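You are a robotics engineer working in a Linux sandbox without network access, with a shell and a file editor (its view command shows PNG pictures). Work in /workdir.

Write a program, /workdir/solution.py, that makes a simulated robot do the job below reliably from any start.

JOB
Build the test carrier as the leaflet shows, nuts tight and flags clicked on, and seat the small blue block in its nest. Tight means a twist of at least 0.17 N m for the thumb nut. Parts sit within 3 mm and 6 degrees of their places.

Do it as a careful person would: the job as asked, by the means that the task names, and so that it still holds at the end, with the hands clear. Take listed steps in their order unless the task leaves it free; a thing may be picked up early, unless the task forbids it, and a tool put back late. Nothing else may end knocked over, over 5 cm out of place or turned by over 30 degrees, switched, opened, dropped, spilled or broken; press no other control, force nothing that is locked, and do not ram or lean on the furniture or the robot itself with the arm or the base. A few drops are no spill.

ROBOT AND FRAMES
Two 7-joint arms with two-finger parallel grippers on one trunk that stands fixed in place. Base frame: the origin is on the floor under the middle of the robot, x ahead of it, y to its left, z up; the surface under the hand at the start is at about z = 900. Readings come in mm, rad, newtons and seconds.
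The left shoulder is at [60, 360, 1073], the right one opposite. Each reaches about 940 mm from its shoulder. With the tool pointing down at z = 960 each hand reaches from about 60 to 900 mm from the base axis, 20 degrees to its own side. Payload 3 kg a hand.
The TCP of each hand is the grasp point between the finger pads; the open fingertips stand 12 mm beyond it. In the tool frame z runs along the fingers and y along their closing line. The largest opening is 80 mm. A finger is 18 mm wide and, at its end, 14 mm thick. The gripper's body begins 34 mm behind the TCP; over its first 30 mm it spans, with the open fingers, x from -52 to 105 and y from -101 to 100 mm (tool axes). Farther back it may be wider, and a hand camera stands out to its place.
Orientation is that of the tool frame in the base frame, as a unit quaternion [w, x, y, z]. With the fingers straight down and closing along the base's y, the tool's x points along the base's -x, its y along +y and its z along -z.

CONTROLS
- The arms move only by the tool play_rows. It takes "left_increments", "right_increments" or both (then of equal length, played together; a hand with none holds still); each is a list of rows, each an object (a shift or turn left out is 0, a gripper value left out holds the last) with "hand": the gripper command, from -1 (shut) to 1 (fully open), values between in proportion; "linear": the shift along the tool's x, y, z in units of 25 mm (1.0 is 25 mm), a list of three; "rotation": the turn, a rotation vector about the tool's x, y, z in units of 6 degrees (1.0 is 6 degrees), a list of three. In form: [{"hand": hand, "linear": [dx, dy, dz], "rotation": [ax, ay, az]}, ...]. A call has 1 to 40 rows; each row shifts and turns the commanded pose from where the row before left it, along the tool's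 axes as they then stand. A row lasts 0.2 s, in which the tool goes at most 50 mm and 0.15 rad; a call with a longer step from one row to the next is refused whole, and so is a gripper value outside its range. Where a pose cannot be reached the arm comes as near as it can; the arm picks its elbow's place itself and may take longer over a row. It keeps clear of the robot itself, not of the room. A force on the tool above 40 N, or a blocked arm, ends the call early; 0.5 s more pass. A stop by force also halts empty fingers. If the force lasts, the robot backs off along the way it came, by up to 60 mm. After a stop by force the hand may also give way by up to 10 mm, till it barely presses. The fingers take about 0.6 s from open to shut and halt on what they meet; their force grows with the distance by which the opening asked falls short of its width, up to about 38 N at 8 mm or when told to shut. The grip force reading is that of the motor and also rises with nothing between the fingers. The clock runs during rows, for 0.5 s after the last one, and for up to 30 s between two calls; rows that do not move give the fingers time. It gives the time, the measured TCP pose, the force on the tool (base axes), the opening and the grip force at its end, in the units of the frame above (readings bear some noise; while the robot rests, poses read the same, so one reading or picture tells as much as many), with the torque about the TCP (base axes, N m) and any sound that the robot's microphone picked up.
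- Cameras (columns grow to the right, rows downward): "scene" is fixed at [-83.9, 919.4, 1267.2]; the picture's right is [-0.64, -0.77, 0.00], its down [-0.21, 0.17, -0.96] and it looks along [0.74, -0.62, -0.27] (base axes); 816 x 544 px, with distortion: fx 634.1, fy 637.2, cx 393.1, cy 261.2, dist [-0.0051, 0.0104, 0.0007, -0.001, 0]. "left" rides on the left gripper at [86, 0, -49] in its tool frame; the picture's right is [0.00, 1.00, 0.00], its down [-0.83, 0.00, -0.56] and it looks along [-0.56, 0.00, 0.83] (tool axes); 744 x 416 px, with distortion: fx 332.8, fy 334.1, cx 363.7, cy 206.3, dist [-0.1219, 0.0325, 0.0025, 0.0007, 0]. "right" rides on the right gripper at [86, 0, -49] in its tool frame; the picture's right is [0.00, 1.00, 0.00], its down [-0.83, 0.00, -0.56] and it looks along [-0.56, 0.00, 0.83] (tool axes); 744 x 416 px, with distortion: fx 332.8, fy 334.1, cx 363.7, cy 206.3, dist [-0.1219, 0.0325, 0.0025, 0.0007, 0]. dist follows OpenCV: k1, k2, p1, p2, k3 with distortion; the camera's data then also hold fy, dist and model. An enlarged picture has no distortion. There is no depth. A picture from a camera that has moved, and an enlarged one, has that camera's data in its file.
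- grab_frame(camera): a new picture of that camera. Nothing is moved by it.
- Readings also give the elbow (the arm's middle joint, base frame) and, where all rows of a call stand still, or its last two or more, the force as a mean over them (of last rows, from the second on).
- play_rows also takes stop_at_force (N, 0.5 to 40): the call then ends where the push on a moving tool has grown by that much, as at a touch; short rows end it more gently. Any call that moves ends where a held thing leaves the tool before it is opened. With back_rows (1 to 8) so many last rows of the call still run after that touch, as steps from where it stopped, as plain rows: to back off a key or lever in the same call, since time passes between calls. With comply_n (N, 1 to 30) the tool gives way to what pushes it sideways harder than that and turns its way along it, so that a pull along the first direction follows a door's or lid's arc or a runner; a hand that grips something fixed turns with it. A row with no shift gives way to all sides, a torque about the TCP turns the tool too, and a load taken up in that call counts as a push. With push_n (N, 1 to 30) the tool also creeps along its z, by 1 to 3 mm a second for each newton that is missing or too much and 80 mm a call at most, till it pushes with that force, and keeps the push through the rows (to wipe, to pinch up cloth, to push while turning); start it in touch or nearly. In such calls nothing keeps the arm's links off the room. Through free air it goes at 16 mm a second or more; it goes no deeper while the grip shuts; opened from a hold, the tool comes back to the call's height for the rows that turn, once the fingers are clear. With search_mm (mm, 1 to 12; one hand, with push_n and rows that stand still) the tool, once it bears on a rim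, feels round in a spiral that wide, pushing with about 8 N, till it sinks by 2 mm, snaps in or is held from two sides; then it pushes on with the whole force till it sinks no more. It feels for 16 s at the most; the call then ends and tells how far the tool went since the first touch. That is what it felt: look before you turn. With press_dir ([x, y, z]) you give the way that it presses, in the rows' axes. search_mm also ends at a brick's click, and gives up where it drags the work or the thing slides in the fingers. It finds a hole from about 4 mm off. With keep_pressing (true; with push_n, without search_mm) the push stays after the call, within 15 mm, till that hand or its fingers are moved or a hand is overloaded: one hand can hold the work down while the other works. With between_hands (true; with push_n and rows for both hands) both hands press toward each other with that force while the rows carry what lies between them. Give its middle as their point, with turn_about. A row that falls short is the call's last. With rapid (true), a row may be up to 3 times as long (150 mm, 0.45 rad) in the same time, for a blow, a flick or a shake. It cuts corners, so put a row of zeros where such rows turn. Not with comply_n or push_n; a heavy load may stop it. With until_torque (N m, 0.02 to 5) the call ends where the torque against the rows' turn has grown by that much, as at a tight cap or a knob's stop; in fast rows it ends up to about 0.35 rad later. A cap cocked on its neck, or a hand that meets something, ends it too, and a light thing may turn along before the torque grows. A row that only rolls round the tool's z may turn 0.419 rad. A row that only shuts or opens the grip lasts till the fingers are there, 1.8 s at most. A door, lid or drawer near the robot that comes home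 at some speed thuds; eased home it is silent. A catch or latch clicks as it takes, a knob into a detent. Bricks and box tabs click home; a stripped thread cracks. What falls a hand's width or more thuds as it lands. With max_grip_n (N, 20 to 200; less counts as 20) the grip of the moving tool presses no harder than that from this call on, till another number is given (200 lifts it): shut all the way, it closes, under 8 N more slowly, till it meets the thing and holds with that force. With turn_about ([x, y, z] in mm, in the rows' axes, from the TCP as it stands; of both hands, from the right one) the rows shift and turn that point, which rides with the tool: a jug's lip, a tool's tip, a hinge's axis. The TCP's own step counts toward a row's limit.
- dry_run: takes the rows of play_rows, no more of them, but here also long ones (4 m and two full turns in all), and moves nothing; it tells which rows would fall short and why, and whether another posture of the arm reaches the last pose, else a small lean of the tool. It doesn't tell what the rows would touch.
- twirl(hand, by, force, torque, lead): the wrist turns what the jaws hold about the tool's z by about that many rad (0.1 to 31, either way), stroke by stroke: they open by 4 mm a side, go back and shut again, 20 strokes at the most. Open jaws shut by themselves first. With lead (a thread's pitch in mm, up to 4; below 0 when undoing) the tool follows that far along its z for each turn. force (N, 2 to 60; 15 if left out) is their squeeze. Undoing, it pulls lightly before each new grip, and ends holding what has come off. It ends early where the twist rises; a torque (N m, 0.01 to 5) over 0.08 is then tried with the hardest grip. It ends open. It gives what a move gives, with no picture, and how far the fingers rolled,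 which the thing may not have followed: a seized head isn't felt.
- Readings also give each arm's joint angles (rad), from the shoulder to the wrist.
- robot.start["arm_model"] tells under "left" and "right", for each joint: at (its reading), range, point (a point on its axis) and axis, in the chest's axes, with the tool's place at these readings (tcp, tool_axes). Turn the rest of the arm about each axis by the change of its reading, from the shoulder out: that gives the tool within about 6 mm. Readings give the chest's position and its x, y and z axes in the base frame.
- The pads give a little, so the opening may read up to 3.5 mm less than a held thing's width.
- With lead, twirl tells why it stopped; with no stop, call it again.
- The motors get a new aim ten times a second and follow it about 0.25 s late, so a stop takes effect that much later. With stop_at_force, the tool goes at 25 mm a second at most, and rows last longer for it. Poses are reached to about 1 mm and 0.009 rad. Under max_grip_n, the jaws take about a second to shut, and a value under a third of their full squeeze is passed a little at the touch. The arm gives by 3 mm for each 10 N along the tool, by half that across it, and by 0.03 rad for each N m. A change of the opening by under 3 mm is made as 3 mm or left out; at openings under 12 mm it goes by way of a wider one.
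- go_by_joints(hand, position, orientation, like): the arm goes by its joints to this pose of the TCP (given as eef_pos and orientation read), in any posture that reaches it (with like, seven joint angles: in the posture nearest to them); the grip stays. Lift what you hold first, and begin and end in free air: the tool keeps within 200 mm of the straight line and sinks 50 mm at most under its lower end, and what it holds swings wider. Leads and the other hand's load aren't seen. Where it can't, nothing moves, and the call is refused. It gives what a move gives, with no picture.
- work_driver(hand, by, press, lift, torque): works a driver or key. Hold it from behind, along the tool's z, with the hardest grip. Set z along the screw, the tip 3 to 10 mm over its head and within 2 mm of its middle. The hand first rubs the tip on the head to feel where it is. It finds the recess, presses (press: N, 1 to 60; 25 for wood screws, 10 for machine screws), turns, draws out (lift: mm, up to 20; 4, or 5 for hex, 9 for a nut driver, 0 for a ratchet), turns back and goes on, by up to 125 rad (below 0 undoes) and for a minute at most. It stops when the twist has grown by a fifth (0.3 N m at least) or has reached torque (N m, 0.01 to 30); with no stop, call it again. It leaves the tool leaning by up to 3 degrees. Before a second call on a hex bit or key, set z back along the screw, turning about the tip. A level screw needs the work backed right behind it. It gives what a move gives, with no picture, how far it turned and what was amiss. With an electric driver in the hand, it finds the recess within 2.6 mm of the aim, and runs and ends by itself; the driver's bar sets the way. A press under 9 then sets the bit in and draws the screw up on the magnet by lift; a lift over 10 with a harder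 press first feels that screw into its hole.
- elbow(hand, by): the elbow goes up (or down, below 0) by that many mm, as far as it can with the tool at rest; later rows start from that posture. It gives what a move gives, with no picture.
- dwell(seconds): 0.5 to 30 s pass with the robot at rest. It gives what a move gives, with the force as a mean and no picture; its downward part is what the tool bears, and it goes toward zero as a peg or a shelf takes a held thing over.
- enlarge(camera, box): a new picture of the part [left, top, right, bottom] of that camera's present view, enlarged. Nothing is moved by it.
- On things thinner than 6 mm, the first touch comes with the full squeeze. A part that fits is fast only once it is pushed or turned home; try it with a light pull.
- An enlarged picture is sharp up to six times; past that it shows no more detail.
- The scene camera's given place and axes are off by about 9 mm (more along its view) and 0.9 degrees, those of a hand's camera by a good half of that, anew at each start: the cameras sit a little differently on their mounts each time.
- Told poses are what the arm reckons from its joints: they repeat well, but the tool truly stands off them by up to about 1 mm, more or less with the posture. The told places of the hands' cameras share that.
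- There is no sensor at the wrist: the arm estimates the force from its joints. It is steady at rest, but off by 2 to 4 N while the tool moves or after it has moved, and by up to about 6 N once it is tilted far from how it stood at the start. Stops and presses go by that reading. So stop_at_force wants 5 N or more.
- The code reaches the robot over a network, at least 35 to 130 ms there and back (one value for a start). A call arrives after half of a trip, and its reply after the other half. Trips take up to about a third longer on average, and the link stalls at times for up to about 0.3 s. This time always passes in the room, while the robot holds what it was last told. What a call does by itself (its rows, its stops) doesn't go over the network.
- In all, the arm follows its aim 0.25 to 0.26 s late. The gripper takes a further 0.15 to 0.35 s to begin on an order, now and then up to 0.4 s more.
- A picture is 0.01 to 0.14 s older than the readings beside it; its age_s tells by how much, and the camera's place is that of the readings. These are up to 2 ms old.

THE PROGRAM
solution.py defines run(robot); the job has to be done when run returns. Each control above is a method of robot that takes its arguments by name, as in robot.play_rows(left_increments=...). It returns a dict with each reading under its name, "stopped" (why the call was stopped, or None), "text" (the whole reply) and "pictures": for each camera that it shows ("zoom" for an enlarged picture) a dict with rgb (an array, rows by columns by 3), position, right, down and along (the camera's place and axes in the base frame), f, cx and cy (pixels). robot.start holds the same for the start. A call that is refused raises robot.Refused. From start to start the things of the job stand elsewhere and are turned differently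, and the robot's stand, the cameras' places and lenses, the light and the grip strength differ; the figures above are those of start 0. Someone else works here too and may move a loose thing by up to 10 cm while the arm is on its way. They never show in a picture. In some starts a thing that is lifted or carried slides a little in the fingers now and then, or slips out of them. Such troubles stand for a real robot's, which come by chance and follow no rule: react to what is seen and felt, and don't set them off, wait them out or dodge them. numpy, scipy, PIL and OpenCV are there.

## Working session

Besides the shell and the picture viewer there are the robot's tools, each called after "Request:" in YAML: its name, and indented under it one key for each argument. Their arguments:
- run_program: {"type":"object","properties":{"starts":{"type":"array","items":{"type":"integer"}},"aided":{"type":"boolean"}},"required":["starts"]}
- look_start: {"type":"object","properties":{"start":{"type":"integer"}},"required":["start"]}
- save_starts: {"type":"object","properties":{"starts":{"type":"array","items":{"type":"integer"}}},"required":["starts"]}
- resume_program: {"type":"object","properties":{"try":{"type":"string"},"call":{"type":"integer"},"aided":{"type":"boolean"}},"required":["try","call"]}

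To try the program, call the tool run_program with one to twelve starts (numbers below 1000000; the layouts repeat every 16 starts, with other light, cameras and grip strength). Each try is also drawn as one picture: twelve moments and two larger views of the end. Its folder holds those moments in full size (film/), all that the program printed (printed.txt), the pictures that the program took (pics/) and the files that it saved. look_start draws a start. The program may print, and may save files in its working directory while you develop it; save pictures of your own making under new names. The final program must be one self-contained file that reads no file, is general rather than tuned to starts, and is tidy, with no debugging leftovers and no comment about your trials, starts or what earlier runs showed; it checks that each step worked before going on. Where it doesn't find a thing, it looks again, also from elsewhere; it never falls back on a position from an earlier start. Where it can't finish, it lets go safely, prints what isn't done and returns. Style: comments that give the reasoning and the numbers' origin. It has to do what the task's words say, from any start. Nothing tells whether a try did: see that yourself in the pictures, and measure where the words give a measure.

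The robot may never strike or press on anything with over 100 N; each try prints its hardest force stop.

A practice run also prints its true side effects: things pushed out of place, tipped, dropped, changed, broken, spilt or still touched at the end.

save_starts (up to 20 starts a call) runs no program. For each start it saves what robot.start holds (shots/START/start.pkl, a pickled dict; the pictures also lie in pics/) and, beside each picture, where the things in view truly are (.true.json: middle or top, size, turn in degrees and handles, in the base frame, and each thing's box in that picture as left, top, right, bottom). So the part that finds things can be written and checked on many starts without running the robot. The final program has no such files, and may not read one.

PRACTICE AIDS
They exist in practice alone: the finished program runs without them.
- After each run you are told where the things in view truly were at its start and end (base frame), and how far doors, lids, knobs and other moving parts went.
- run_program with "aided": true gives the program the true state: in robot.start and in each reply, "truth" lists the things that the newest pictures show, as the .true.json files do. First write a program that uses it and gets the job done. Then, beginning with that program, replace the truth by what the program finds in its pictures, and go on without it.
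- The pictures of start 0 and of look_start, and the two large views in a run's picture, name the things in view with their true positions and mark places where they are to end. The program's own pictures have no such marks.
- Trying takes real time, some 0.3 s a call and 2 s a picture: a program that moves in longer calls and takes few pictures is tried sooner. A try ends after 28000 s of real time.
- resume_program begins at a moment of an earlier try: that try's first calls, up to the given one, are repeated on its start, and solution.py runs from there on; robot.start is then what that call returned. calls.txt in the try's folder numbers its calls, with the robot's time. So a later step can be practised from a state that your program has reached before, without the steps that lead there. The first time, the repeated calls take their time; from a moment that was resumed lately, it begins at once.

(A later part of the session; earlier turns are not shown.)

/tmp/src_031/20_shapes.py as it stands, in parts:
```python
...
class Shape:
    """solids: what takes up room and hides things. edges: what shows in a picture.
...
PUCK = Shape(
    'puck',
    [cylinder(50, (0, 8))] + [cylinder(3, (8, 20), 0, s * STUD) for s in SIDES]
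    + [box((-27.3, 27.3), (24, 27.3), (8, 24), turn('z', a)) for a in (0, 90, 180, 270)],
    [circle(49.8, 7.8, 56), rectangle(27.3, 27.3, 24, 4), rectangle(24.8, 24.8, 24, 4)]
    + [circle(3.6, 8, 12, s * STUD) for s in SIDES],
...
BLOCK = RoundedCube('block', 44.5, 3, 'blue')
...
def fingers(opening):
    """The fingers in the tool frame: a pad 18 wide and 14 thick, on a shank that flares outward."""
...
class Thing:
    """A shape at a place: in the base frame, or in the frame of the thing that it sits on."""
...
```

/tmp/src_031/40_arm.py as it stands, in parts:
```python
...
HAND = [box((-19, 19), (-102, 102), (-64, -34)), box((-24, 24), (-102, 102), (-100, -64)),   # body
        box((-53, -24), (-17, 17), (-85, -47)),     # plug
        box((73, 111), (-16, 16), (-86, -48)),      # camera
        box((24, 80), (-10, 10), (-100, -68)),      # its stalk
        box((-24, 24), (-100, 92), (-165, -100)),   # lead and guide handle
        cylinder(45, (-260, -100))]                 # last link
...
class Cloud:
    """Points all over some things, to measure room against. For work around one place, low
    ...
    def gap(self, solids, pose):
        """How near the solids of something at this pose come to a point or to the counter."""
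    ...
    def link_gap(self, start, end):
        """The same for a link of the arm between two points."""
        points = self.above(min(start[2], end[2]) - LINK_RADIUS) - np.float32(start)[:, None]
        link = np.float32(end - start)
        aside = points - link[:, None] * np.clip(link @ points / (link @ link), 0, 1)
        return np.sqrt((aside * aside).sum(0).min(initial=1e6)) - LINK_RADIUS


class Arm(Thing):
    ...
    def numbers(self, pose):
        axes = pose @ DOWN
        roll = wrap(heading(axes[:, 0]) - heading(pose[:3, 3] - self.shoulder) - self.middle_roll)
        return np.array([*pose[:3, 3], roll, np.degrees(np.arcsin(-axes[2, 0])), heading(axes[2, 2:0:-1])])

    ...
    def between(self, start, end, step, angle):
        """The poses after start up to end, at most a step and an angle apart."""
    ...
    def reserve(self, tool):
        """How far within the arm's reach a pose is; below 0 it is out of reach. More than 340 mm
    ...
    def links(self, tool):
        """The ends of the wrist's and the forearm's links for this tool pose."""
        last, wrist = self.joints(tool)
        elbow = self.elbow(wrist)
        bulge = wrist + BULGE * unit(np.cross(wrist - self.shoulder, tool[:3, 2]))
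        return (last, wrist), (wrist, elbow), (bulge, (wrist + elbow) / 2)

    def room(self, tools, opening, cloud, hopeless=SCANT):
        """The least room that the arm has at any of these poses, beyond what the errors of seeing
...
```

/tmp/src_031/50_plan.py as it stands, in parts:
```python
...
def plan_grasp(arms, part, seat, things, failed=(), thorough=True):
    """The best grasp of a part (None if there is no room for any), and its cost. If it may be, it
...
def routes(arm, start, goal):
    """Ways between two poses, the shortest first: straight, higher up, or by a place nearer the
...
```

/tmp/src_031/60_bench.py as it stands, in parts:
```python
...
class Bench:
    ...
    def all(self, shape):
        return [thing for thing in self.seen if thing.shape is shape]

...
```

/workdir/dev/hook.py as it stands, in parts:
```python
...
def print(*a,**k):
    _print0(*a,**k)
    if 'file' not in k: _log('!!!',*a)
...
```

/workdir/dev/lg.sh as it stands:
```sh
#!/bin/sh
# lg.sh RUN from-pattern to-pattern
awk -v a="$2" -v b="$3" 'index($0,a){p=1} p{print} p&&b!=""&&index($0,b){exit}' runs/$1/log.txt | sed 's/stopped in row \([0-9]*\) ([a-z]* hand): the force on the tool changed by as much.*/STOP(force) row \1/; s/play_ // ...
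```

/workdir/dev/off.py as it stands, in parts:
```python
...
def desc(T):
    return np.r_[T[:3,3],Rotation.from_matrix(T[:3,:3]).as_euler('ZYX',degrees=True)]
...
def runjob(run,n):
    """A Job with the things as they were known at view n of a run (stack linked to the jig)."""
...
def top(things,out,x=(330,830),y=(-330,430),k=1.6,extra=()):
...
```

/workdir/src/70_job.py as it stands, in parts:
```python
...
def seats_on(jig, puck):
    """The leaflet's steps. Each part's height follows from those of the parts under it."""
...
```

Request:
run_program:
  starts: [1020,1023,1030,1024,1027,1028,1031,1032,1035,1036,1039,1026]
  aided: true

```text
start 1020: the program ran to its end; ended at 859 s after 421 calls; force stops 0; side effects: none; picture: runs/031_start1020/film.png
truly, at the start (base frame, mm): belt jig middle [576.0, 80.0, 935.0], turned -93.0 degrees; belt bracket middle [545.0, 222.0, 915.0], turned -29.0 degrees; carrier puck middle [748.0, -36.0, 912.0], turned -15.0 degrees; spacer middle [663.0, 121.0, 908.0], turned 82.0 degrees; washer middle [481.0, 150.0, 914.0], turned -89.0 degrees; spacer middle [464.0, -33.0, 908.0], turned -175.0 degrees; washer middle [482.0, 96.0, 914.0], turned -89.0 degrees; small block middle [573.0, -164.0, 922.0], turned -74.0 degrees; thumb nut middle [686.0, -255.0, 913.0], turned -179.0 degrees; sensor flag middle [602.0, -105.0, 913.0], turned 118.0 degrees; thumb nut middle [820.0, -207.0, 913.0], turned 21.0 degrees; sensor flag middle [623.0, -38.0, 913.0], turned 67.0 degrees; parts rest middle [545.0, 222.0, 906.0], turned -29.0 degrees; parts rest middle [481.0, 123.0, 906.0], turned 1.0 degrees; carrier leaflet middle [586.0, 516.0, 1033.0], turned -87.0 degrees; plastic cup middle [750.0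, 220.0, 938.0], turned -90.0 degrees
truly, at the end (base frame, mm): belt jig middle [576.0, 80.0, 935.0], turned -94.0 degrees; belt bracket middle [576.0, 79.0, 926.0], turned -93.0 degrees; carrier puck middle [576.0, 79.0, 956.0], turned 86.0 degrees; spacer middle [578.0, 120.0, 937.0], turned 81.0 degrees; washer middle [573.0, 40.0, 955.0], turned -107.0 degrees; spacer middle [574.0, 40.0, 937.0], turned -165.0 degrees; washer middle [578.0, 120.0, 955.0], turned -123.0 degrees; small block middle [575.0, 79.0, 976.0], turned -4.0 degrees; thumb nut middle [578.0, 120.0, 970.0], turned -174.0 degrees; sensor flag middle [536.0, 82.0, 967.0], turned 99.0 degrees; thumb nut middle [573.0, 40.0, 970.0], turned 23.0 degrees; sensor flag middle [615.0, 77.0, 967.0], turned -12.0 degrees; carrier leaflet middle [586.0, 516.0, 1033.0], turned -87.0 degrees
truly, parts that move: main switch turns from 0 (shut) to 90 (open) degrees: 0 at the start, 0 to 0 on the way, 0 at the end; first cup carrier slides from 0 (shut) to 395 (open) mm: 0 at the start, 0 to 0 on the way, 0 at the end
The carrier is built, its nuts are tight, its flags clicked on, and the block is in its nest.

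start 1023: the program ran to its end; ended at 944 s after 445 calls; force stops 0; side effects: none; picture: runs/031_start1023/film.png
truly, at the start (base frame, mm): belt jig middle [623.0, 32.0, 935.0], turned -100.0 degrees; belt bracket middle [561.0, 160.0, 915.0], turned -14.0 degrees; carrier puck middle [706.0, -183.0, 912.0], turned -153.0 degrees; spacer middle [867.0, -71.0, 908.0], turned -64.0 degrees; washer middle [527.0, 31.0, 914.0], turned -106.0 degrees; spacer middle [547.0, -78.0, 908.0], turned -4.0 degrees; washer middle [513.0, -21.0, 914.0], turned -106.0 degrees; small block middle [769.0, -61.0, 922.0], turned 68.0 degrees; thumb nut middle [501.0, -179.0, 913.0], turned -165.0 degrees; sensor flag middle [732.0, 87.0, 913.0], turned 70.0 degrees; thumb nut middle [572.0, -144.0, 913.0], turned 106.0 degrees; sensor flag middle [605.0, -309.0, 913.0], turned 57.0 degrees; parts rest middle [561.0, 160.0, 906.0], turned -14.0 degrees; carrier leaflet middle [624.0, 427.0, 1033.0], turned -87.0 degrees; parts rest middle [520.0, 5.0, 906.0], turned -16.0 degrees; plastic cup middle [800.0, 170.0, 938.0], turned -90.0 degrees
truly, at the end (base frame, mm): belt jig middle [623.0, 32.0, 935.0], turned -99.0 degrees; belt bracket middle [623.0, 31.0, 926.0], turned 81.0 degrees; carrier puck middle [623.0, 32.0, 956.0], turned -99.0 degrees; spacer middle [616.0, -8.0, 937.0], turned -66.0 degrees; washer middle [629.0, 71.0, 955.0], turned -99.0 degrees; spacer middle [630.0, 71.0, 937.0], turned 14.0 degrees; washer middle [616.0, -8.0, 955.0], turned -99.0 degrees; small block middle [623.0, 32.0, 976.0], turned 80.0 degrees; thumb nut middle [616.0, -8.0, 970.0], turned -171.0 degrees; sensor flag middle [583.0, 39.0, 967.0],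 turned -117.0 degrees; thumb nut middle [629.0, 71.0, 970.0], turned 109.0 degrees; sensor flag middle [662.0, 25.0, 967.0], turned 93.0 degrees; carrier leaflet middle [624.0, 427.0, 1033.0], turned -87.0 degrees
truly, parts that move: main switch turns from 0 (shut) to 90 (open) degrees: 0 at the start, 0 to 0 on the way, 0 at the end; first lane key slides from 0 (shut) to 5 (open) mm: -0 at the start, -0 to -0 on the way, -0 at the end; sugar syrup pump slides from 0 (shut) to 13 (open) mm: -0 at the start, -0 to -0 on the way, -0 at the end
Setback: the spacer has moved.
Setback: the puck has not come along.
Setback: a part has slipped out of the right hand.
The carrier is built, its nuts are tight, its flags clicked on, and the block is in its nest.

start 1030: the program ran to its end; ended at 976 s after 419 calls; force stops 0; side effects: none; picture: runs/031_start1030/film.png
truly, at the start (base frame, mm): belt jig middle [594.0, 76.0, 935.0], turned -105.0 degrees; belt bracket middle [568.0, 214.0, 915.0], turned 0.0 degrees; carrier puck middle [586.0, -89.0, 912.0], turned -172.0 degrees; spacer middle [770.0, 27.0, 908.0], turned -23.0 degrees; washer middle [472.0, 62.0, 914.0], turned -100.0 degrees; spacer middle [492.0, -147.0, 908.0], turned 49.0 degrees; washer middle [462.0, 9.0, 914.0], turned -100.0 degrees; small block middle [808.0, -48.0, 922.0], turned -18.0 degrees; thumb nut middle [719.0, -72.0, 913.0], turned -36.0 degrees; sensor flag middle [463.0, -39.0, 913.0], turned -26.0 degrees; thumb nut middle [555.0, -247.0, 913.0], turned -99.0 degrees; sensor flag middle [671.0, -169.0, 913.0], turned -12.0 degrees; parts rest middle [568.0, 214.0, 906.0], turned 0.0 degrees; carrier leaflet middle [577.0, 464.0, 1033.0],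 turned -88.0 degrees; parts rest middle [467.0, 36.0, 906.0], turned -10.0 degrees; plastic cup middle [750.0, 220.0, 938.0], turned -90.0 degrees
truly, at the end (base frame, mm): belt jig middle [592.0, 75.0, 935.0], turned -107.0 degrees; belt bracket middle [592.0, 74.0, 926.0], turned 73.0 degrees; carrier puck middle [592.0, 75.0, 956.0], turned -107.0 degrees; spacer middle [604.0, 113.0, 937.0], turned 3.0 degrees; washer middle [603.0, 112.0, 955.0], turned -93.0 degrees; spacer middle [580.0, 36.0, 937.0], turned 61.0 degrees; washer middle [580.0, 36.0, 955.0], turned -108.0 degrees; small block middle [592.0, 75.0, 976.0], turned -17.0 degrees; thumb nut middle [603.0, 113.0, 970.0], turned -43.0 degrees; sensor flag middle [553.0, 86.0, 967.0], turned -42.0 degrees; thumb nut middle [580.0, 36.0, 970.0], turned -99.0 degrees; sensor flag middle [630.0, 64.0, 967.0], turned 16.0 degrees; carrier leaflet middle [577.0, 464.0, 1033.0], turned -88.0 degrees
truly, parts that move: main switch turns from 0 (shut) to 90 (open) degrees: 0 at the start, 0 to 0 on the way, 0 at the end; sugar syrup pump slides from 0 (shut) to 13 (open) mm: -0 at the start, -0 to -0 on the way, -0 at the end
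Setback: the spacer has moved.
The carrier is built, its nuts are tight, its flags clicked on, and the block is in its nest.

start 1024: the program ran to its end; ended at 757 s after 371 calls; force stops 0; side effects: none; picture: runs/031_start1024/film.png
truly, at the start (base frame, mm): belt jig middle [684.0, 220.0, 935.0], turned -76.0 degrees; belt bracket middle [575.0, 375.0, 915.0], turned -2.0 degrees; carrier puck middle [658.0, 62.0, 912.0], turned -174.0 degrees; spacer middle [551.0, 23.0, 908.0], turned -44.0 degrees; washer middle [535.0, 169.0, 914.0], turned -91.0 degrees; spacer middle [553.0, 226.0, 908.0], turned 94.0 degrees; washer middle [533.0, 115.0, 914.0], turned -91.0 degrees; small block middle [942.0, 119.0, 922.0], turned -138.0 degrees; thumb nut middle [557.0, -66.0, 913.0], turned -30.0 degrees; sensor flag middle [649.0, -32.0, 913.0], turned 125.0 degrees; thumb nut middle [654.0, -153.0, 913.0], turned 57.0 degrees; sensor flag middle [702.0, -47.0, 913.0], turned -103.0 degrees; parts rest middle [534.0, 142.0, 906.0], turned -1.0 degrees; parts rest middle [575.0, 375.0, 906.0], turned -2.0 degrees; plastic cup middle [810.0, 250.0, 938.0], turned -90.0 degrees; plastic cup middle [800.0, 370.0, 938.0], turned -90.0 degrees
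truly, at the end (base frame, mm): belt jig middle [683.0, 220.0, 935.0], turned -76.0 degrees; belt bracket middle [684.0, 219.0, 926.0], turned 103.0 degrees; carrier puck middle [684.0, 220.0, 956.0], turned -77.0 degrees; spacer middle [693.0, 180.0, 937.0], turned -46.0 degrees; washer middle [674.0, 259.0, 955.0], turned -77.0 degrees; spacer middle [674.0, 258.0, 937.0], turned 108.0 degrees; washer middle [693.0, 180.0, 955.0], turned -77.0 degrees; small block middle [942.0, 119.0, 922.0], turned -138.0 degrees; thumb nut middle [674.0, 259.0, 970.0], turned -20.0 degrees; sensor flag middle [645.0, 211.0, 967.0], turned -162.0 degrees; thumb nut middle [693.0, 181.0, 970.0], turned 62.0 degrees; sensor flag middle [723.0, 229.0, 967.0], turned -90.0 degrees; carrier leaflet middle [631.0, 655.0, 1033.0], turned -87.0 degrees; parts rest middle [575.0, 375.0, 906.0], turned -2.0 degrees
truly, parts that move: first lane key slides from 0 (shut) to 5 (open) mm: -0 at the start, -0 to -0 on the way, -0 at the end; main switch turns from 0 (shut) to 90 (open) degrees: 0 at the start, 0 to 0 on the way, 0 at the end; second lane key slides from 0 (shut) to 5 (open) mm: -0 at the start, -0 to -0 on the way, -0 at the end
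Setback: the left hand has no clear way to [ 931.  131. 1044.].
Setback: the left hand has no clear way to [ 931.  131. 1044.].
Setback: the left hand has no clear way to [ 931.  131. 1044.].
Setback: the left hand has no clear way to [ 931.  131. 1044.].
Setback: the left hand has no clear way to [ 931.  131. 1044.].
Setback: the left hand has no clear way to [ 931.  131. 1044.].
Setback: the left hand has no clear way to [ 931.  131. 1044.].
Setback: the left hand has no clear way to [ 931.  131. 1044.].
Setback: the left hand has no clear way to [ 931.  131. 1044.].
Setback: the left hand has no clear way to [ 931.  131. 1044.].
Setback: the left hand has no clear way to [ 931.  131. 1044.].
Setback: the left hand has no clear way to [ 931.  131. 1044.].
Stopped: the block could not be put in its place. Not done: block.

start 1027: the program ran to its end; ended at 845 s after 397 calls; force stops 0; side effects: none; picture: runs/031_start1027/film.png
truly, at the start (base frame, mm): belt jig middle [530.0, 10.0, 935.0], turned -90.0 degrees; belt bracket middle [519.0, 139.0, 915.0], turned 2.0 degrees; carrier puck middle [566.0, -139.0, 912.0], turned 91.0 degrees; spacer middle [793.0, -66.0, 908.0], turned 113.0 degrees; washer middle [430.0, 18.0, 914.0], turned -78.0 degrees; spacer middle [678.0, -47.0, 908.0], turned -81.0 degrees; washer middle [441.0, -34.0, 914.0], turned -78.0 degrees; small block middle [673.0, -216.0, 922.0], turned 24.0 degrees; thumb nut middle [433.0, -325.0, 913.0], turned 163.0 degrees; sensor flag middle [636.0, 52.0, 913.0], turned -97.0 degrees; thumb nut middle [614.0, -46.0, 913.0], turned 0.0 degrees; sensor flag middle [480.0, -137.0, 913.0], turned 157.0 degrees; spirit measure middle [710.0, 280.0, 944.0],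 turned -90.0 degrees; plastic cup middle [700.0, 170.0, 938.0], turned -90.0 degrees; carrier leaflet middle [534.0, 438.0, 1033.0], turned -86.0 degrees; sugar syrup pump middle [922.0, 150.0, 1115.0], slid to -0.0 (shut 0.0, open 13.0)
truly, at the end (base frame, mm): belt jig middle [530.0, 10.0, 935.0], turned -90.0 degrees; belt bracket middle [530.0, 9.0, 926.0], turned 90.0 degrees; carrier puck middle [530.0, 10.0, 956.0], turned 90.0 degrees; spacer middle [530.0, -30.0, 937.0], turned 127.0 degrees; spacer middle [530.0, 50.0, 937.0], turned -80.0 degrees; washer middle [530.0, -30.0, 955.0], turned -57.0 degrees; small block middle [531.0, 10.0, 976.0], turned 0.0 degrees; thumb nut middle [530.0, -30.0, 970.0], turned 164.0 degrees; sensor flag middle [570.0, 10.0, 967.0], turned -97.0 degrees; thumb nut middle [530.0, 50.0, 970.0], turned -11.0 degrees; sensor flag middle [490.0, 9.0, 967.0], turned 112.0 degrees; carrier leaflet middle [534.0, 438.0, 1033.0], turned -86.0 degrees
truly, parts that move: sugar syrup pump slides from 0 (shut) to 13 (open) mm: -0 at the start, -0 to -0 on the way, -0 at the end; main switch turns from 0 (shut) to 90 (open) degrees: 0 at the start, 0 to 0 on the way, 0 at the end
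The carrier is built, its nuts are tight, its flags clicked on, and the block is in its nest.

start 1028: the program ran to its end; ended at 988 s after 449 calls; force stops 0; side effects: none; picture: runs/031_start1028/film.png
truly, at the start (base frame, mm): belt jig middle [604.0, 191.0, 935.0], turned -88.0 degrees; belt bracket middle [603.0, 311.0, 915.0], turned 13.0 degrees; carrier puck middle [797.0, 40.0, 912.0], turned -103.0 degrees; spacer middle [683.0, -1.0, 908.0], turned -111.0 degrees; washer middle [464.0, 113.0, 914.0], turned -79.0 degrees; spacer middle [472.0, 301.0, 908.0], turned 93.0 degrees; washer middle [475.0, 60.0, 914.0], turned -79.0 degrees; small block middle [580.0, -12.0, 922.0], turned 111.0 degrees; thumb nut middle [479.0, -100.0, 913.0], turned 154.0 degrees; sensor flag middle [583.0, 65.0, 913.0], turned -95.0 degrees; thumb nut middle [705.0, -163.0, 913.0], turned -127.0 degrees; sensor flag middle [611.0, -166.0, 913.0], turned 159.0 degrees; parts rest middle [603.0, 311.0, 906.0], turned 13.0 degrees; carrier leaflet middle [590.0, 594.0, 1033.0], turned -85.0 degrees; parts rest middle [470.0, 86.0, 906.0], turned 11.0 degrees; plastic cup middle [750.0, 320.0, 938.0], turned -90.0 degrees
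truly, at the end (base frame, mm): belt jig middle [604.0, 191.0, 935.0], turned -88.0 degrees; belt bracket middle [604.0, 191.0, 926.0], turned -87.0 degrees; carrier puck middle [604.0, 191.0, 956.0], turned -87.0 degrees; spacer middle [605.0, 151.0, 937.0], turned -109.0 degrees; washer middle [602.0, 231.0, 955.0], turned -72.0 degrees; spacer middle [602.0, 231.0, 937.0], turned 95.0 degrees; washer middle [606.0, 151.0, 955.0], turned -73.0 degrees; small block middle [605.0, 191.0, 976.0], turned 2.0 degrees; thumb nut middle [602.0, 231.0, 970.0], turned 162.0 degrees; sensor flag middle [564.0, 190.0, 967.0], turned -152.0 degrees; thumb nut middle [605.0, 151.0, 970.0], turned -117.0 degrees; sensor flag middle [644.0, 193.0, 967.0], turned -123.0 degrees; carrier leaflet middle [590.0, 594.0, 1033.0], turned -85.0 degrees
truly, parts that move: main switch turns from 0 (shut) to 90 (open) degrees: 0 at the start, 0 to 0 on the way, 0 at the end; sugar syrup pump slides from 0 (shut) to 13 (open) mm: -0 at the start, -0 to -0 on the way, -0 at the end; first lane key slides from 0 (shut) to 5 (open) mm: -0 at the start, -0 to -0 on the way, -0 at the end; second lane key slides from 0 (shut) to 5 (open) mm: -0 at the start, -0 to -0 on the way, -0 at the end
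Setback: a part has slipped out of the left hand.
Setback: there is no room to grasp the bracket.
Setback: there is no room to grasp the bracket.
The carrier is built, its nuts are tight, its flags clicked on, and the block is in its nest.

start 1031: the program ran to its end; ended at 807 s after 355 calls; force stops 0; side effects: none; picture: runs/031_start1031/film.png
truly, at the start (base frame, mm): belt jig middle [611.0, 164.0, 935.0], turned 170.0 degrees; belt bracket middle [605.0, 261.0, 915.0], turned -6.0 degrees; carrier puck middle [657.0, -97.0, 912.0], turned 68.0 degrees; spacer middle [546.0, -68.0, 908.0], turned 31.0 degrees; washer middle [482.0, 194.0, 914.0], turned -103.0 degrees; spacer middle [495.0, 85.0, 908.0], turned -135.0 degrees; washer middle [470.0, 142.0, 914.0], turned -103.0 degrees; small block middle [660.0, 57.0, 922.0], turned -111.0 degrees; thumb nut middle [646.0, -254.0, 913.0], turned 148.0 degrees; sensor flag middle [557.0, 25.0, 913.0], turned -21.0 degrees; thumb nut middle [532.0, -212.0, 913.0], turned 3.0 degrees; sensor flag middle [470.0, -219.0, 913.0], turned -80.0 degrees; parts rest middle [476.0, 168.0, 906.0], turned -13.0 degrees; parts rest middle [605.0, 261.0, 906.0], turned -6.0 degrees; carrier leaflet middle [570.0, 537.0, 1033.0], turned -83.0 degrees; plastic cup middle [750.0, 270.0, 938.0], turned -90.0 degrees
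truly, at the end (base frame, mm): belt jig middle [611.0, 164.0, 935.0], turned 170.0 degrees; belt bracket middle [611.0, 164.0, 926.0], turned -10.0 degrees; carrier puck middle [610.0, 164.0, 957.0], turned 170.0 degrees; spacer middle [650.0, 157.0, 937.0], turned 52.0 degrees; washer middle [482.0, 194.0, 914.0], turned -103.0 degrees; spacer middle [571.0, 170.0, 937.0], turned -131.0 degrees; washer middle [470.0, 142.0, 914.0], turned -103.0 degrees; small block middle [660.0, 57.0, 922.0], turned -111.0 degrees; thumb nut middle [646.0, -254.0, 913.0], turned 148.0 degrees; sensor flag middle [557.0, 25.0, 913.0], turned -21.0 degrees; thumb nut middle [532.0, -212.0, 913.0], turned 3.0 degrees; sensor flag middle [470.0, -219.0, 913.0], turned -80.0 degrees; carrier leaflet middle [570.0, 537.0, 1033.0], turned -83.0 degrees
truly, parts that move: main switch turns from 0 (shut) to 90 (open) degrees: 0 at the start, 0 to 0 on the way, 0 at the end; sugar syrup pump slides from 0 (shut) to 13 (open) mm: -0 at the start, -0 to -0 on the way, -0 at the end; first lane key slides from 0 (shut) to 5 (open) mm: -0 at the start, -0 to -0 on the way, -0 at the end
Stopped: the jig is nowhere to be seen. Not done: puck, washer, washer, thumb nut, thumb nut, flag, flag, block.

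start 1032: the program ran to its end; ended at 487 s after 205 calls; force stops 0; side effects: none; picture: runs/031_start1032/film.png
truly, at the start (base frame, mm): belt jig middle [618.0, 201.0, 935.0], turned -84.0 degrees; belt bracket middle [684.0, 345.0, 915.0], turned -28.0 degrees; carrier puck middle [665.0, 45.0, 912.0], turned -90.0 degrees; spacer middle [593.0, 365.0, 908.0], turned -102.0 degrees; washer middle [512.0, 280.0, 914.0], turned -75.0 degrees; spacer middle [522.0, 112.0, 908.0], turned -139.0 degrees; washer middle [526.0, 228.0, 914.0], turned -75.0 degrees; small block middle [727.0, 186.0, 922.0], turned -4.0 degrees; thumb nut middle [796.0, 130.0, 913.0], turned -113.0 degrees; sensor flag middle [539.0, 68.0, 913.0], turned 152.0 degrees; thumb nut middle [710.0, 245.0, 913.0], turned -112.0 degrees; sensor flag middle [676.0, -158.0, 913.0], turned -72.0 degrees; carrier leaflet middle [615.0, 643.0, 1033.0], turned -84.0 degrees; parts rest middle [519.0, 254.0, 906.0], turned 15.0 degrees; parts rest middle [684.0, 345.0, 906.0], turned -28.0 degrees; spirit measure middle [810.0, 480.0, 944.0], turned -90.0 degrees
truly, at the end (base frame, mm): belt jig middle [618.0, 201.0, 935.0], turned -84.0 degrees; belt bracket middle [618.0, 202.0, 926.0], turned -84.0 degrees; carrier puck middle [618.0, 201.0, 957.0], turned -84.0 degrees; spacer middle [614.0, 241.0, 937.0], turned -111.0 degrees; washer middle [512.0, 280.0, 914.0], turned -75.0 degrees; spacer middle [623.0, 162.0, 937.0], turned -132.0 degrees; washer middle [526.0, 228.0, 914.0], turned -75.0 degrees; small block middle [727.0, 186.0, 922.0], turned -4.0 degrees; thumb nut middle [796.0, 130.0, 913.0], turned -113.0 degrees; sensor flag middle [539.0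, 68.0, 913.0], turned 152.0 degrees; thumb nut middle [710.0, 245.0, 913.0], turned -112.0 degrees; sensor flag middle [676.0, -158.0, 913.0], turned -72.0 degrees; carrier leaflet middle [615.0, 643.0, 1033.0], turned -84.0 degrees
truly, parts that move: main switch turns from 0 (shut) to 90 (open) degrees: 0 at the start, 0 to 0 on the way, 0 at the end; first lane key slides from 0 (shut) to 5 (open) mm: -0 at the start, -0 to -0 on the way, -0 at the end; second lane key slides from 0 (shut) to 5 (open) mm: -0 at the start, -0 to -0 on the way, -0 at the end
Stopped: the jig is nowhere to be seen. Not done: puck, washer, washer, thumb nut, thumb nut, flag, flag, block.

start 1035: the program ran to its end; ended at 808 s after 400 calls; force stops 0; side effects: none; picture: runs/031_start1035/film.png
truly, at the start (base frame, mm): belt jig middle [531.0, 176.0, 935.0], turned -91.0 degrees; belt bracket middle [579.0, 306.0, 915.0], turned -30.0 degrees; carrier puck middle [705.0, 51.0, 912.0], turned -64.0 degrees; spacer middle [425.0, 27.0, 908.0], turned 140.0 degrees; washer middle [433.0, 142.0, 914.0], turned -88.0 degrees; spacer middle [569.0, 3.0, 908.0], turned 10.0 degrees; washer middle [435.0, 88.0, 914.0], turned -88.0 degrees; small block middle [485.0, 4.0, 922.0], turned -96.0 degrees; thumb nut middle [702.0, -143.0, 913.0], turned -99.0 degrees; sensor flag middle [621.0, 146.0, 913.0], turned 51.0 degrees; thumb nut middle [604.0, -102.0, 913.0], turned 71.0 degrees; sensor flag middle [435.0, -113.0, 913.0], turned -54.0 degrees; carrier leaflet middle [524.0, 604.0, 1033.0], turned -84.0 degrees; parts rest middle [579.0, 306.0, 906.0], turned -30.0 degrees; spirit measure middle [710.0, 430.0, 944.0], turned -90.0 degrees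; plastic cup middle [700.0, 320.0, 938.0], turned -90.0 degrees
truly, at the end (base frame, mm): belt jig middle [531.0, 176.0, 935.0], turned -91.0 degrees; belt bracket middle [531.0, 176.0, 926.0], turned -91.0 degrees; carrier puck middle [531.0, 176.0, 956.0], turned -91.0 degrees; washer middle [532.0, 216.0, 955.0], turned -65.0 degrees; spacer middle [532.0, 216.0, 937.0], turned 23.0 degrees; small block middle [531.0, 176.0, 976.0], turned 178.0 degrees; thumb nut middle [530.0, 136.0, 970.0], turned -93.0 degrees; sensor flag middle [491.0, 177.0, 967.0], turned 65.0 degrees; thumb nut middle [532.0, 216.0, 970.0], turned 79.0 degrees; sensor flag middle [571.0, 175.0, 967.0], turned -40.0 degrees; carrier leaflet middle [524.0, 604.0, 1033.0], turned -84.0 degrees
truly, parts that move: sugar syrup pump slides from 0 (shut) to 13 (open) mm: -0 at the start, -0 to -0 on the way, -0 at the end; main switch turns from 0 (shut) to 90 (open) degrees: 0 at the start, 0 to 0 on the way, 0 at the end; first lane key slides from 0 (shut) to 5 (open) mm: -0 at the start, -0 to -0 on the way, -0 at the end
The carrier is built, its nuts are tight, its flags clicked on, and the block is in its nest.

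start 1036: the program ran to its end; ended at 542 s after 209 calls; force stops 0; side effects: none; picture: runs/031_start1036/film.png
truly, at the start (base frame, mm): belt jig middle [576.0, 80.0, 935.0], turned -93.0 degrees; belt bracket middle [545.0, 222.0, 915.0], turned -29.0 degrees; carrier puck middle [748.0, -36.0, 912.0], turned -15.0 degrees; spacer middle [663.0, 121.0, 908.0], turned 82.0 degrees; washer middle [481.0, 150.0, 914.0], turned -89.0 degrees; spacer middle [464.0, -33.0, 908.0], turned -175.0 degrees; washer middle [482.0, 96.0, 914.0], turned -89.0 degrees; small block middle [573.0, -164.0, 922.0], turned -74.0 degrees; thumb nut middle [686.0, -255.0, 913.0], turned -179.0 degrees; sensor flag middle [602.0, -105.0, 913.0], turned 118.0 degrees; thumb nut middle [820.0, -207.0, 913.0], turned 21.0 degrees; sensor flag middle [623.0, -38.0, 913.0], turned 67.0 degrees; parts rest middle [545.0, 222.0, 906.0], turned -29.0 degrees; plastic cup middle [750.0, 220.0, 938.0], turned -90.0 degrees; spirit measure middle [760.0, 330.0, 944.0], turned -90.0 degrees; parts rest middle [481.0, 123.0, 906.0], turned 1.0 degrees
truly, at the end (base frame, mm): belt jig middle [576.0, 79.0, 935.0], turned -94.0 degrees; belt bracket middle [576.0, 79.0, 926.0], turned -94.0 degrees; carrier puck middle [576.0, 80.0, 957.0], turned -94.0 degrees; spacer middle [579.0, 119.0, 937.0], turned 78.0 degrees; washer middle [481.0, 150.0, 914.0], turned -89.0 degrees; spacer middle [573.0, 39.0, 937.0], turned -166.0 degrees; washer middle [482.0, 96.0, 914.0], turned -89.0 degrees; small block middle [573.0, -164.0, 922.0], turned -74.0 degrees; thumb nut middle [686.0, -255.0, 913.0], turned -179.0 degrees; sensor flag middle [602.0, -105.0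, 913.0], turned 118.0 degrees; thumb nut middle [820.0, -207.0, 913.0], turned 21.0 degrees; sensor flag middle [623.0, -38.0, 913.0], turned 67.0 degrees; carrier leaflet middle [581.0, 514.0, 1033.0], turned -88.0 degrees
truly, parts that move: main switch turns from 0 (shut) to 90 (open) degrees: 0 at the start, 0 to 0 on the way, 0 at the end; sugar syrup pump slides from 0 (shut) to 13 (open) mm: -0 at the start, -0 to -0 on the way, -0 at the end; first lane key slides from 0 (shut) to 5 (open) mm: -0 at the start, -0 to -0 on the way, -0 at the end
Stopped: the jig is nowhere to be seen. Not done: puck, washer, washer, thumb nut, thumb nut, flag, flag, block.

start 1039: the program ran to its end; ended at 834 s after 409 calls; force stops 0; side effects: none; picture: runs/031_start1039/film.png
truly, at the start (base frame, mm): belt jig middle [623.0, 32.0, 935.0], turned -100.0 degrees; belt bracket middle [561.0, 160.0, 915.0], turned -14.0 degrees; carrier puck middle [706.0, -183.0, 912.0], turned -153.0 degrees; spacer middle [867.0, -71.0, 908.0], turned -64.0 degrees; washer middle [527.0, 31.0, 914.0], turned -106.0 degrees; spacer middle [547.0, -78.0, 908.0], turned -4.0 degrees; washer middle [513.0, -21.0, 914.0], turned -106.0 degrees; small block middle [769.0, -61.0, 922.0], turned 68.0 degrees; thumb nut middle [501.0, -179.0, 913.0], turned -165.0 degrees; sensor flag middle [732.0, 87.0, 913.0], turned 70.0 degrees; thumb nut middle [572.0, -144.0, 913.0], turned 106.0 degrees; sensor flag middle [605.0, -309.0, 913.0], turned 57.0 degrees; carrier leaflet middle [624.0, 427.0, 1033.0], turned -87.0 degrees; parts rest middle [520.0, 5.0, 906.0], turned -16.0 degrees; parts rest middle [561.0, 160.0, 906.0], turned -14.0 degrees; spirit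 measure middle [810.0, 280.0, 944.0], turned -90.0 degrees
truly, at the end (base frame, mm): belt jig middle [623.0, 31.0, 935.0], turned -99.0 degrees; belt bracket middle [623.0, 31.0, 926.0], turned 81.0 degrees; carrier puck middle [623.0, 31.0, 956.0], turned -99.0 degrees; spacer middle [616.0, -8.0, 937.0], turned -64.0 degrees; washer middle [629.0, 71.0, 955.0], turned -84.0 degrees; spacer middle [629.0, 71.0, 937.0], turned 18.0 degrees; washer middle [617.0, -8.0, 955.0], turned -99.0 degrees; small block middle [623.0, 32.0, 976.0], turned 80.0 degrees; thumb nut middle [616.0, -8.0, 970.0], turned -171.0 degrees; sensor flag middle [584.0, 38.0, 967.0], turned -119.0 degrees; thumb nut middle [630.0, 71.0, 970.0], turned 103.0 degrees; sensor flag middle [662.0, 25.0, 967.0], turned 92.0 degrees; carrier leaflet middle [624.0, 427.0, 1033.0], turned -87.0 degrees
truly, parts that move: main switch turns from 0 (shut) to 90 (open) degrees: 0 at the start, 0 to 0 on the way, 0 at the end; sugar syrup pump slides from 0 (shut) to 13 (open) mm: -0 at the start, -0 to -0 on the way, -0 at the end; first lane key slides from 0 (shut) to 5 (open) mm: -0 at the start, -0 to -0 on the way, -0 at the end
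The carrier is built, its nuts are tight, its flags clicked on, and the block is in its nest.

start 1026: the program ran to its end; ended at 870 s after 416 calls; force stops 0; side effects: none; picture: runs/031_start1026/film.png
truly, at the start (base frame, mm): belt jig middle [534.0, 51.0, 935.0], turned -101.0 degrees; belt bracket middle [519.0, 207.0, 915.0], turned -5.0 degrees; carrier puck middle [538.0, -135.0, 912.0], turned -106.0 degrees; spacer middle [692.0, -91.0, 908.0], turned -170.0 degrees; washer middle [413.0, 126.0, 914.0], turned -91.0 degrees; spacer middle [644.0, 109.0, 908.0], turned 165.0 degrees; washer middle [412.0, 72.0, 914.0], turned -91.0 degrees; small block middle [757.0, -160.0, 922.0], turned -89.0 degrees; thumb nut middle [660.0, -198.0, 913.0], turned -75.0 degrees; sensor flag middle [445.0, -56.0, 913.0], turned -154.0 degrees; thumb nut middle [470.0, -241.0, 913.0], turned 55.0 degrees; sensor flag middle [528.0, -257.0, 913.0], turned 106.0 degrees; plastic cup middle [700.0, 220.0, 938.0], turned -90.0 degrees; parts rest middle [519.0, 207.0, 906.0], turned -5.0 degrees; plastic cup middle [710.0, 100.0, 938.0], turned -90.0 degrees; spirit measure middle [710.0, 330.0, 944.0], turned -90.0 degrees
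truly, at the end (base frame, mm): belt jig middle [534.0, 51.0, 935.0], turned -101.0 degrees; belt bracket middle [534.0, 51.0, 926.0], turned -101.0 degrees; carrier puck middle [534.0, 51.0, 956.0], turned -101.0 degrees; spacer middle [526.0, 12.0, 937.0], turned -151.0 degrees; washer middle [526.0, 12.0, 955.0], turned -91.0 degrees; spacer middle [541.0, 90.0, 937.0], turned 166.0 degrees; washer middle [541.0, 90.0, 955.0], turned -128.0 degrees; small block middle [534.0, 51.0, 976.0], turned -12.0 degrees; thumb nut middle [541.0, 90.0, 970.0], turned -62.0 degrees; sensor flag middle [495.0, 59.0, 967.0], turned 149.0 degrees; thumb nut middle [526.0, 12.0, 970.0], turned 48.0 degrees; sensor flag middle [573.0, 43.0, 967.0], turned 140.0 degrees; carrier leaflet middle [539.0, 501.0, 1033.0], turned -86.0 degrees
truly, parts that move: sugar syrup pump slides from 0 (shut) to 13 (open) mm: -0 at the start, -0 to -0 on the way, -0 at the end; main switch turns from 0 (shut) to 90 (open) degrees: 0 at the start, 0 to 0 on the way, 0 at the end; first lane key slides from 0 (shut) to 5 (open) mm: -0 at the start, -0 to -0 on the way, -0 at the end
Setback: the puck has moved.
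The carrier is built, its nuts are tight, its flags clicked on, and the block is in its nest.
```

```bash
cd /workdir; for r in 1031 1032 1036; do W=260 dev/lg.sh 031_start$r "> inspect puck" "> search" | grep -v " n[0-9]"; done; W=200 dev/lg.sh 031_start1024 "> pick block" "" | head -8; grep "thing" runs/031_start1024/log.txt | head -7
```

```text
> inspect puck [998 real, 70 cpu]
 #284 look 109 left
 fit v109 1.00 jig [610.6 163.5 900. 170.2 0. 0. ] ERR [-0.4 -0.5 0.5] yaw 0.2 tt 0; bracket [610.3 163.9 923.8 169.9 0. 0. ] ERR [-0.7 -0.1 0.3] yaw -0.1 tt 0;
 #286 look 110 left
 #288 look 111 left
 #290 look 112 left
 fit v110 0.98 jig [610.7 163.5 900. 170.2 0. 0. ] ERR [-0.3 -0.5 0.5] yaw 0.2 tt 0; bracket [610.5 163.8 923.9 170. 0. 0. ] ERR [-0.5 -0.2 0.4] yaw 0.0 tt 0;
 fit v111 0.91 jig [610.6 163.6 900. 170.3 0. 0. ] ERR [-0.4 -0.4 0.5] yaw 0.3 tt 0; bracket [610.4 163.9 923.8 170. 0. 0. ] ERR [-0.6 -0.1 0.3] yaw -0.0 tt 0;
 fit v111 0.92 puck [610.1 163.6 944.6 170.2 0.3 0.4] ERR [0. -0.3 -0.4] yaw 0.2 tt 0;
 fit v112 0.94 jig [610.6 163.9 900. 170.3 0. 0. ] ERR [-0.4 -0.1 0.5] yaw 0.3 tt 0; bracket [610.4 164.2 923.8 169.9 0. 0. ] ERR [-0.6 0.2 0.3] yaw -0.1 tt 0;
 fit v110 0.46 jig [610.7 163.7 900. 170.4 0. 0. ] ERR [-0.3 -0.3 0.5] yaw 0.4 tt 0; bracket [610.6 164. 923.8 170.2 0. 0. ] ERR [-0.4 0. 0.3] yaw 0.2 tt 0;
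 fit v111 0.44 jig [610.6 163.6 900. 170.3 0. 0. ] ERR [-0.4 -0.4 0.5] yaw 0.3 tt 0; bracket [610.5 164.1 923.7 170. 0. 0. ] ERR [-0.5 0.1 0.2] yaw -0.0 tt 0;
 fit v112 0.44 jig [610.6 164.5 900.1 169.8 0. 0. ] ERR [-0.4 0.5 0.6] yaw -0.2 tt 0; bracket [610.5 165. 923.8 169.4 0. 0. ] ERR [-0.5 1. 0.3] yaw -0.6 tt 0;
> relocate_jig [1010 real, 71 cpu]
> search [1010 real, 71 cpu]
> inspect puck [562 real, 32 cpu]
 #133 look 37 left
 fit v37 1.00 jig [618.5 201.2 900.1 96.3 -0. -0. ] ERR [0.5 0.2 0.6] yaw 0.3 tt 0; bracket [618.5 201.2 923.9 96. -0. -0. ] ERR [0.5 -0.8 0.4] yaw -0.0 tt 0;
 #135 look 38 left
 #137 look 39 left
 #139 look 40 left
 fit v38 0.98 jig [618.3 201. 900.2 96.3 -0. -0. ] ERR [0.3 0. 0.7] yaw 0.3 tt 0; bracket [618.3 200.8 924. 96. -0. -0. ] ERR [0.3 -1.2 0.5] yaw -0.0 tt 0;
 fit v39 1.00 jig [618.5 201. 900.6 96.2 -0. -0. ] ERR [0.5 0. 1.1] yaw 0.2 tt 0; bracket [618.5 201. 924.4 96. -0. -0. ] ERR [0.5 -1. 0.9] yaw 0.0 tt 0;
 fit v39 0.86 puck [618.2 200.9 945.6 96.1 0.3 -0.8] ERR [0.1 -0.1 0.6] yaw 0.1 tt 0;
 fit v40 0.96 jig [619. 201.9 900.3 96. -0. -0. ] ERR [1. 0.9 0.8] yaw 0.0 tt 0; bracket [619. 201.9 924.1 95.9 -0. -0. ] ERR [1. -0.1 0.6] yaw -0.1 tt 0;
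 fit v38 0.52 jig [618.4 201.1 900.3 96.4 -0. -0. ] ERR [0.4 0.1 0.8] yaw 0.4 tt 0; bracket [618.1 200.7 924.1 96. -0. -0. ] ERR [0.1 -1.3 0.6] yaw 0.0 tt 0;
 fit v39 0.44 jig [618.6 201. 900.6 96.2 -0. -0. ] ERR [0.6 0. 1.1] yaw 0.2 tt 0; bracket [618.4 201. 924.4 96.1 -0. -0. ] ERR [0.4 -1. 0.9] yaw 0.1 tt 0;
 fit v40 0.54 jig [619.2 201.9 900.1 96. -0. -0. ] ERR [1.2 0.9 0.6] yaw -0.0 tt 0; bracket [619.2 201.9 923.9 95.7 -0. -0. ] ERR [1.2 -0.1 0.4] yaw -0.3 tt 0;
> relocate_jig [576 real, 32 cpu]
> search [576 real, 32 cpu]
> inspect puck [615 real, 48 cpu]
 #137 look 38 right
 fit v38 1.00 jig [575.8 78.9 900.1 86.1 0. -0. ] ERR [-0.2 -0.1 0.6] yaw 0.1 tt 0; bracket [575.7 78.1 924.2 86.5 0. -0. ] ERR [-0.3 -0.9 0.7] yaw 0.5 tt 0;
 #139 look 39 right
 #141 look 40 right
 #143 look 41 right
 fit v39 1.00 jig [576.1 79.2 900.2 86. 0. -0. ] ERR [0.1 0.2 0.7] yaw 0.0 tt 0; bracket [575.9 78.4 924.3 86.4 0. -0. ] ERR [-0.1 -0.6 0.8] yaw 0.4 tt 0;
 fit v40 0.98 jig [575.8 79.3 900. 86.2 0. -0. ] ERR [-0.2 0.3 0.5] yaw 0.2 tt 0; bracket [575.8 78.8 924. 86.7 0. -0. ] ERR [-0.2 -0.2 0.5] yaw 0.7 tt 0;
 fit v41 0.90 jig [576.1 79.4 900.2 86.2 0. -0. ] ERR [0.1 0.4 0.7] yaw 0.2 tt 0; bracket [576. 78.7 924.2 86.6 0. -0. ] ERR [-0. -0.3 0.7] yaw 0.6 tt 0;
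 fit v41 0.87 puck [576.3 79.8 945.1 86.2 0.7 0.6] ERR [0.4 -0.1 0.1] yaw 0.2 tt 0;
 fit v39 0.48 jig [576. 79.1 900.3 86. 0. -0. ] ERR [0. 0.1 0.8] yaw -0.0 tt 0; bracket [575.9 78.4 924.4 86.3 0. -0. ] ERR [-0.1 -0.6 0.9] yaw 0.3 tt 0;
 fit v40 0.45 jig [575.7 79.3 899.9 86.3 0. -0. ] ERR [-0.3 0.3 0.4] yaw 0.3 tt 0; bracket [575.6 78.8 924. 86.9 0. -0. ] ERR [-0.4 -0.2 0.5] yaw 0.9 tt 0;
 fit v41 0.50 jig [576.5 79.3 900.1 86.4 0. -0. ] ERR [0.5 0.3 0.6] yaw 0.4 tt 0; bracket [576.8 78.6 924.1 86.7 0. -0. ] ERR [0.8 -0.4 0.6] yaw 0.7 tt 0;
> relocate_jig [629 real, 49 cpu]
> search [629 real, 49 cpu]
> pick block [1319 real, 37 cpu]
> choose_grasp block [1319 real, 37 cpu]
 grasp left yaw 90 bends [12.8 21.3 38.6 0. 0.7 0.4 0. ] room 2.8 cost 54.6
!!! Setback: the left hand has no clear way to [931. 131. 1044.].
> pick block [1334 real, 51 cpu]
> choose_grasp block [1334 real, 51 cpu]
 grasp left yaw 90 bends [12.8 21.3 38.6 0. 0.7 0.4 0. ] room 2.8 cost 54.6
!!! Setback: the left hand has no clear way to [931. 131. 1044.].
    thing jig [684.  220.3 900.5 104.2]
    thing leaflet [629.2 653.3 900.  -86.4]
    thing bottles [629.2 653.3 900.    0. ]
    thing cup [812.3 250.2 900.    0. ]
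    thing cup [802.7 371.  900.    0. ]
    thing spirit measure [810.  480.8 900.   -0. ]
    thing bracket [575.5 375.1 913.  177.9]
```

```bash
cd /workdir; export OMP_NUM_THREADS=1 OPENBLAS_NUM_THREADS=1; ls runs/031_start1024/view* | tail -1; grep -h -A2 "choose_grasp block" runs/0*/log.txt /dev/null | grep -c grasp; for r in runs/0*; do n=${r##*start}; [ $((n%16)) = 0 ] && [ -f $r/log.txt ] && echo $r $(grep -A1 "choose_grasp block" $r/log.txt | sed -n 2p); done; cat > /tmp/b6.py <<'E'
exec(open('/workdir/dev/off.py').read())
run='031_start1024'
n=max(int(f[-7:-4]) for f in glob.glob(f'/workdir/runs/{run}/view*.pkl'))
job,v=runjob(run,n)
for t in job.things: print(t.shape.name,desc(t.pose)[:4])
block,=job.all(BLOCK); puck,=job.all(PUCK)
seat=seats_on(job.jig,puck)[-1]
g,c=plan_grasp(job.arms,block,seat,job.things)
arm=g.arm
print(arm.side,g.yaw,g.bends,g.room,c,arm.numbers(g.way[-1]),arm.numbers(arm.pose))
cloud=Cloud(job.things)
for op in (g.opening,80):
  for tool in g.way:
    print(op,'reserve %.1f hand %.1f fingers %.1f links %.1f'%(arm.reserve(tool),cloud.gap(HAND,tool)-4,3*(cloud.gap(fingers(round(op)).solids,tool)-1),min(cloud.link_gap(*e) for e in arm.links(tool))-6))
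for r in routes(arm,arm.pose,g.way[-1])[:6]:
    w=[arm.pose]+r
    print([arm.numbers(p).round() for p in r])
    print(np.array([arm.room([p],80,cloud,-np.inf) for a,b in itertools.pairwise(w) for p in arm.between(a,b,15,8)]).round())
cv2.imwrite('/tmp/a.png',top(job.things,None,x=(330,1100),y=(-330,800),k=1.1,extra=[Thing(Shape('h',HAND,[np.zeros((0,7))]),g.way[-1])]))
E
python3 /tmp/b6.py
```

```text
runs/031_start1024/view082.pkl
192
runs/021_start32
runs/023_start48 grasp left yaw 180 bends [11.8 -8.6 60. 9.2 0. 0. 0. ] room 7.1 cost 48.5
runs/029_start1008 grasp left yaw 180 bends [ 9.9 -18.1 58.8 0. 0. 0. 0. ] room 7.1 cost 44.1
runs/031_start1024 grasp left yaw 90 bends [12.8 21.3 38.6 0. 0.7 0.4 0. ] room 2.8 cost 54.6
jig [683.45 220.17 900.43 103.54]
leaflet [626.16 655.24 900.   -86.56]
bottles [626.16 655.24 900.    -0.17]
cup [812.29 250.15 900.     0.  ]
cup [802.68 370.98 900.     0.  ]
spirit measure [810.02 480.81 900.    -0.  ]
bracket [683.79 219.77 924.09 -76.28]
bracket rest [575.51 375.06 900.   177.88]
puck [683.25 220.34 945.22 103.29]
block [942.63 119.73 900.    41.77]
thumb nut [674.08 259.05 956.43  28.54]
thumb nut [692.81 181.28 956.43  28.54]
flag [644.32 211.14 954.72  73.29]
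flag [722.18 229.53 954.72  13.29]
washer rail [534.24 142.79 900.    89.02]
washer [674.08 259.05 953.43 103.54]
washer [692.81 181.28 953.43 103.54]
spacer [674.08 259.05 929.43  13.54]
spacer [692.81 181.28 929.43  -1.46]
left 180 [ 13.   -19.79  55.19   0.     0.1    1.99   0.  ] 7.405466683201894 49.468559920254265 [ 929.13  109.53 1042.45  -96.95   55.19    0.  ] [ 721.5   229.6  1037.3    69.36   -0.1    -0.13]
61.99162016365036 reserve 7.4 hand 18.0 fingers 7.5 links 9.0
61.99162016365036 reserve 8.3 hand 18.0 fingers 16.5 links 20.7
61.99162016365036 reserve 9.0 hand 18.0 fingers 63.0 links 205.1
61.99162016365036 reserve 7.4 hand 18.0 fingers 63.0 links 208.1
80 reserve 7.4 hand 18.0 fingers 32.5 links 9.0
80 reserve 8.3 hand 18.0 fingers 41.2 links 20.7
80 reserve 9.0 hand 18.0 fingers 63.0 links 205.1
80 reserve 7.4 hand 18.0 fingers 63.0 links 208.1
[array([ 929.,  110., 1042.,  -97.,   55.,    0.])]
[ 18.  18.  18.  18.  11.  -6. -21. -35. -46. -54. -60. -63. -63. -61. -56. -49. -41. -32. -22. -13.  -4.   3.   7.]
[array([ 722.,  230., 1042.,   69.,   -0.,   -0.]), array([ 929.,  110., 1042.,  -97.,   55.,    0.]), array([ 929.,  110., 1042.,  -97.,   55.,    0.])]
[ 18.  18.  18.  18.  18.  10.  -7. -22. -36. -46. -55. -60. -63. -63. -61. -56. -50. -41. -32. -22. -13.  -4.   3.   7.   7.]
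[array([ 722.,  230., 1090.,   69.,   -0.,   -0.]), array([ 929.,  110., 1090.,  -97.,   55.,    0.]), array([ 929.,  110., 1042.,  -97.,   55.,    0.])]
[ 18.  18.  18.  18.  18.  18.  18.  14.  -4. -21. -36. -49. -59. -67. -73. -75. -75. -72. -66. -59. -50. -40. -30. -20. -11.  -3.   3.   4.   5.   7.   7.]
[array([ 600.,  150., 1042.,   69.,   -0.,   -0.]), array([ 600.,  150., 1042.,  -97.,   55.,    0.]), array([ 929.,  110., 1042.,  -97.,   55.,    0.])]
[18. 18. 18. 18. 18. 18. 18. 18. 18. 18. 18. 18. 18. 18. 18. 18. 18. 18. 18. 18. 18. 18. 18. 18. 18. 18. 18. 18. 18. 18. 14. -2. -2. -1.  0.  1.  3.  4.  5.  7.  9. 10. 12. 14. 16. 18. 18. 18. 18.
 18. 18. 18. 18. 18.  7.]
[array([ 600.,  150., 1042.,   69.,   -0.,   -0.]), array([ 600.,  150., 1042.,  -97.,   55.,    0.]), array([ 929.,  110., 1042.,  -97.,   55.,    0.]), array([ 929.,  110., 1042.,  -97.,   55.,    0.])]
[18. 18. 18. 18. 18. 18. 18. 18. 18. 18. 18. 18. 18. 18. 18. 18. 18. 18. 18. 18. 18. 18. 18. 18. 18. 18. 18. 18. 18. 18. 14. -2. -2. -1.  0.  1.  3.  4.  5.  7.  9. 10. 12. 14. 16. 18. 18. 18. 18.
 18. 18. 18. 18. 18.  7.  7.]
[array([ 722.,  230., 1042.,   69.,   -0.,   -0.]), array([ 600.,  150., 1042.,   69.,   -0.,   -0.]), array([ 600.,  150., 1042.,  -97.,   55.,    0.]), array([ 929.,  110., 1042.,  -97.,   55.,    0.])]
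[18. 18. 18. 18. 18. 18. 18. 18. 18. 18. 18. 18. 18. 18. 18. 18. 18. 18. 18. 18. 18. 18. 18. 18. 18. 18. 18. 18. 18. 18. 18. 14. -2. -2. -1.  0.  1.  3.  4.  5.  7.  9. 10. 12. 14. 16. 18. 18. 18.
 18. 18. 18. 18. 18. 18.  7.]
```

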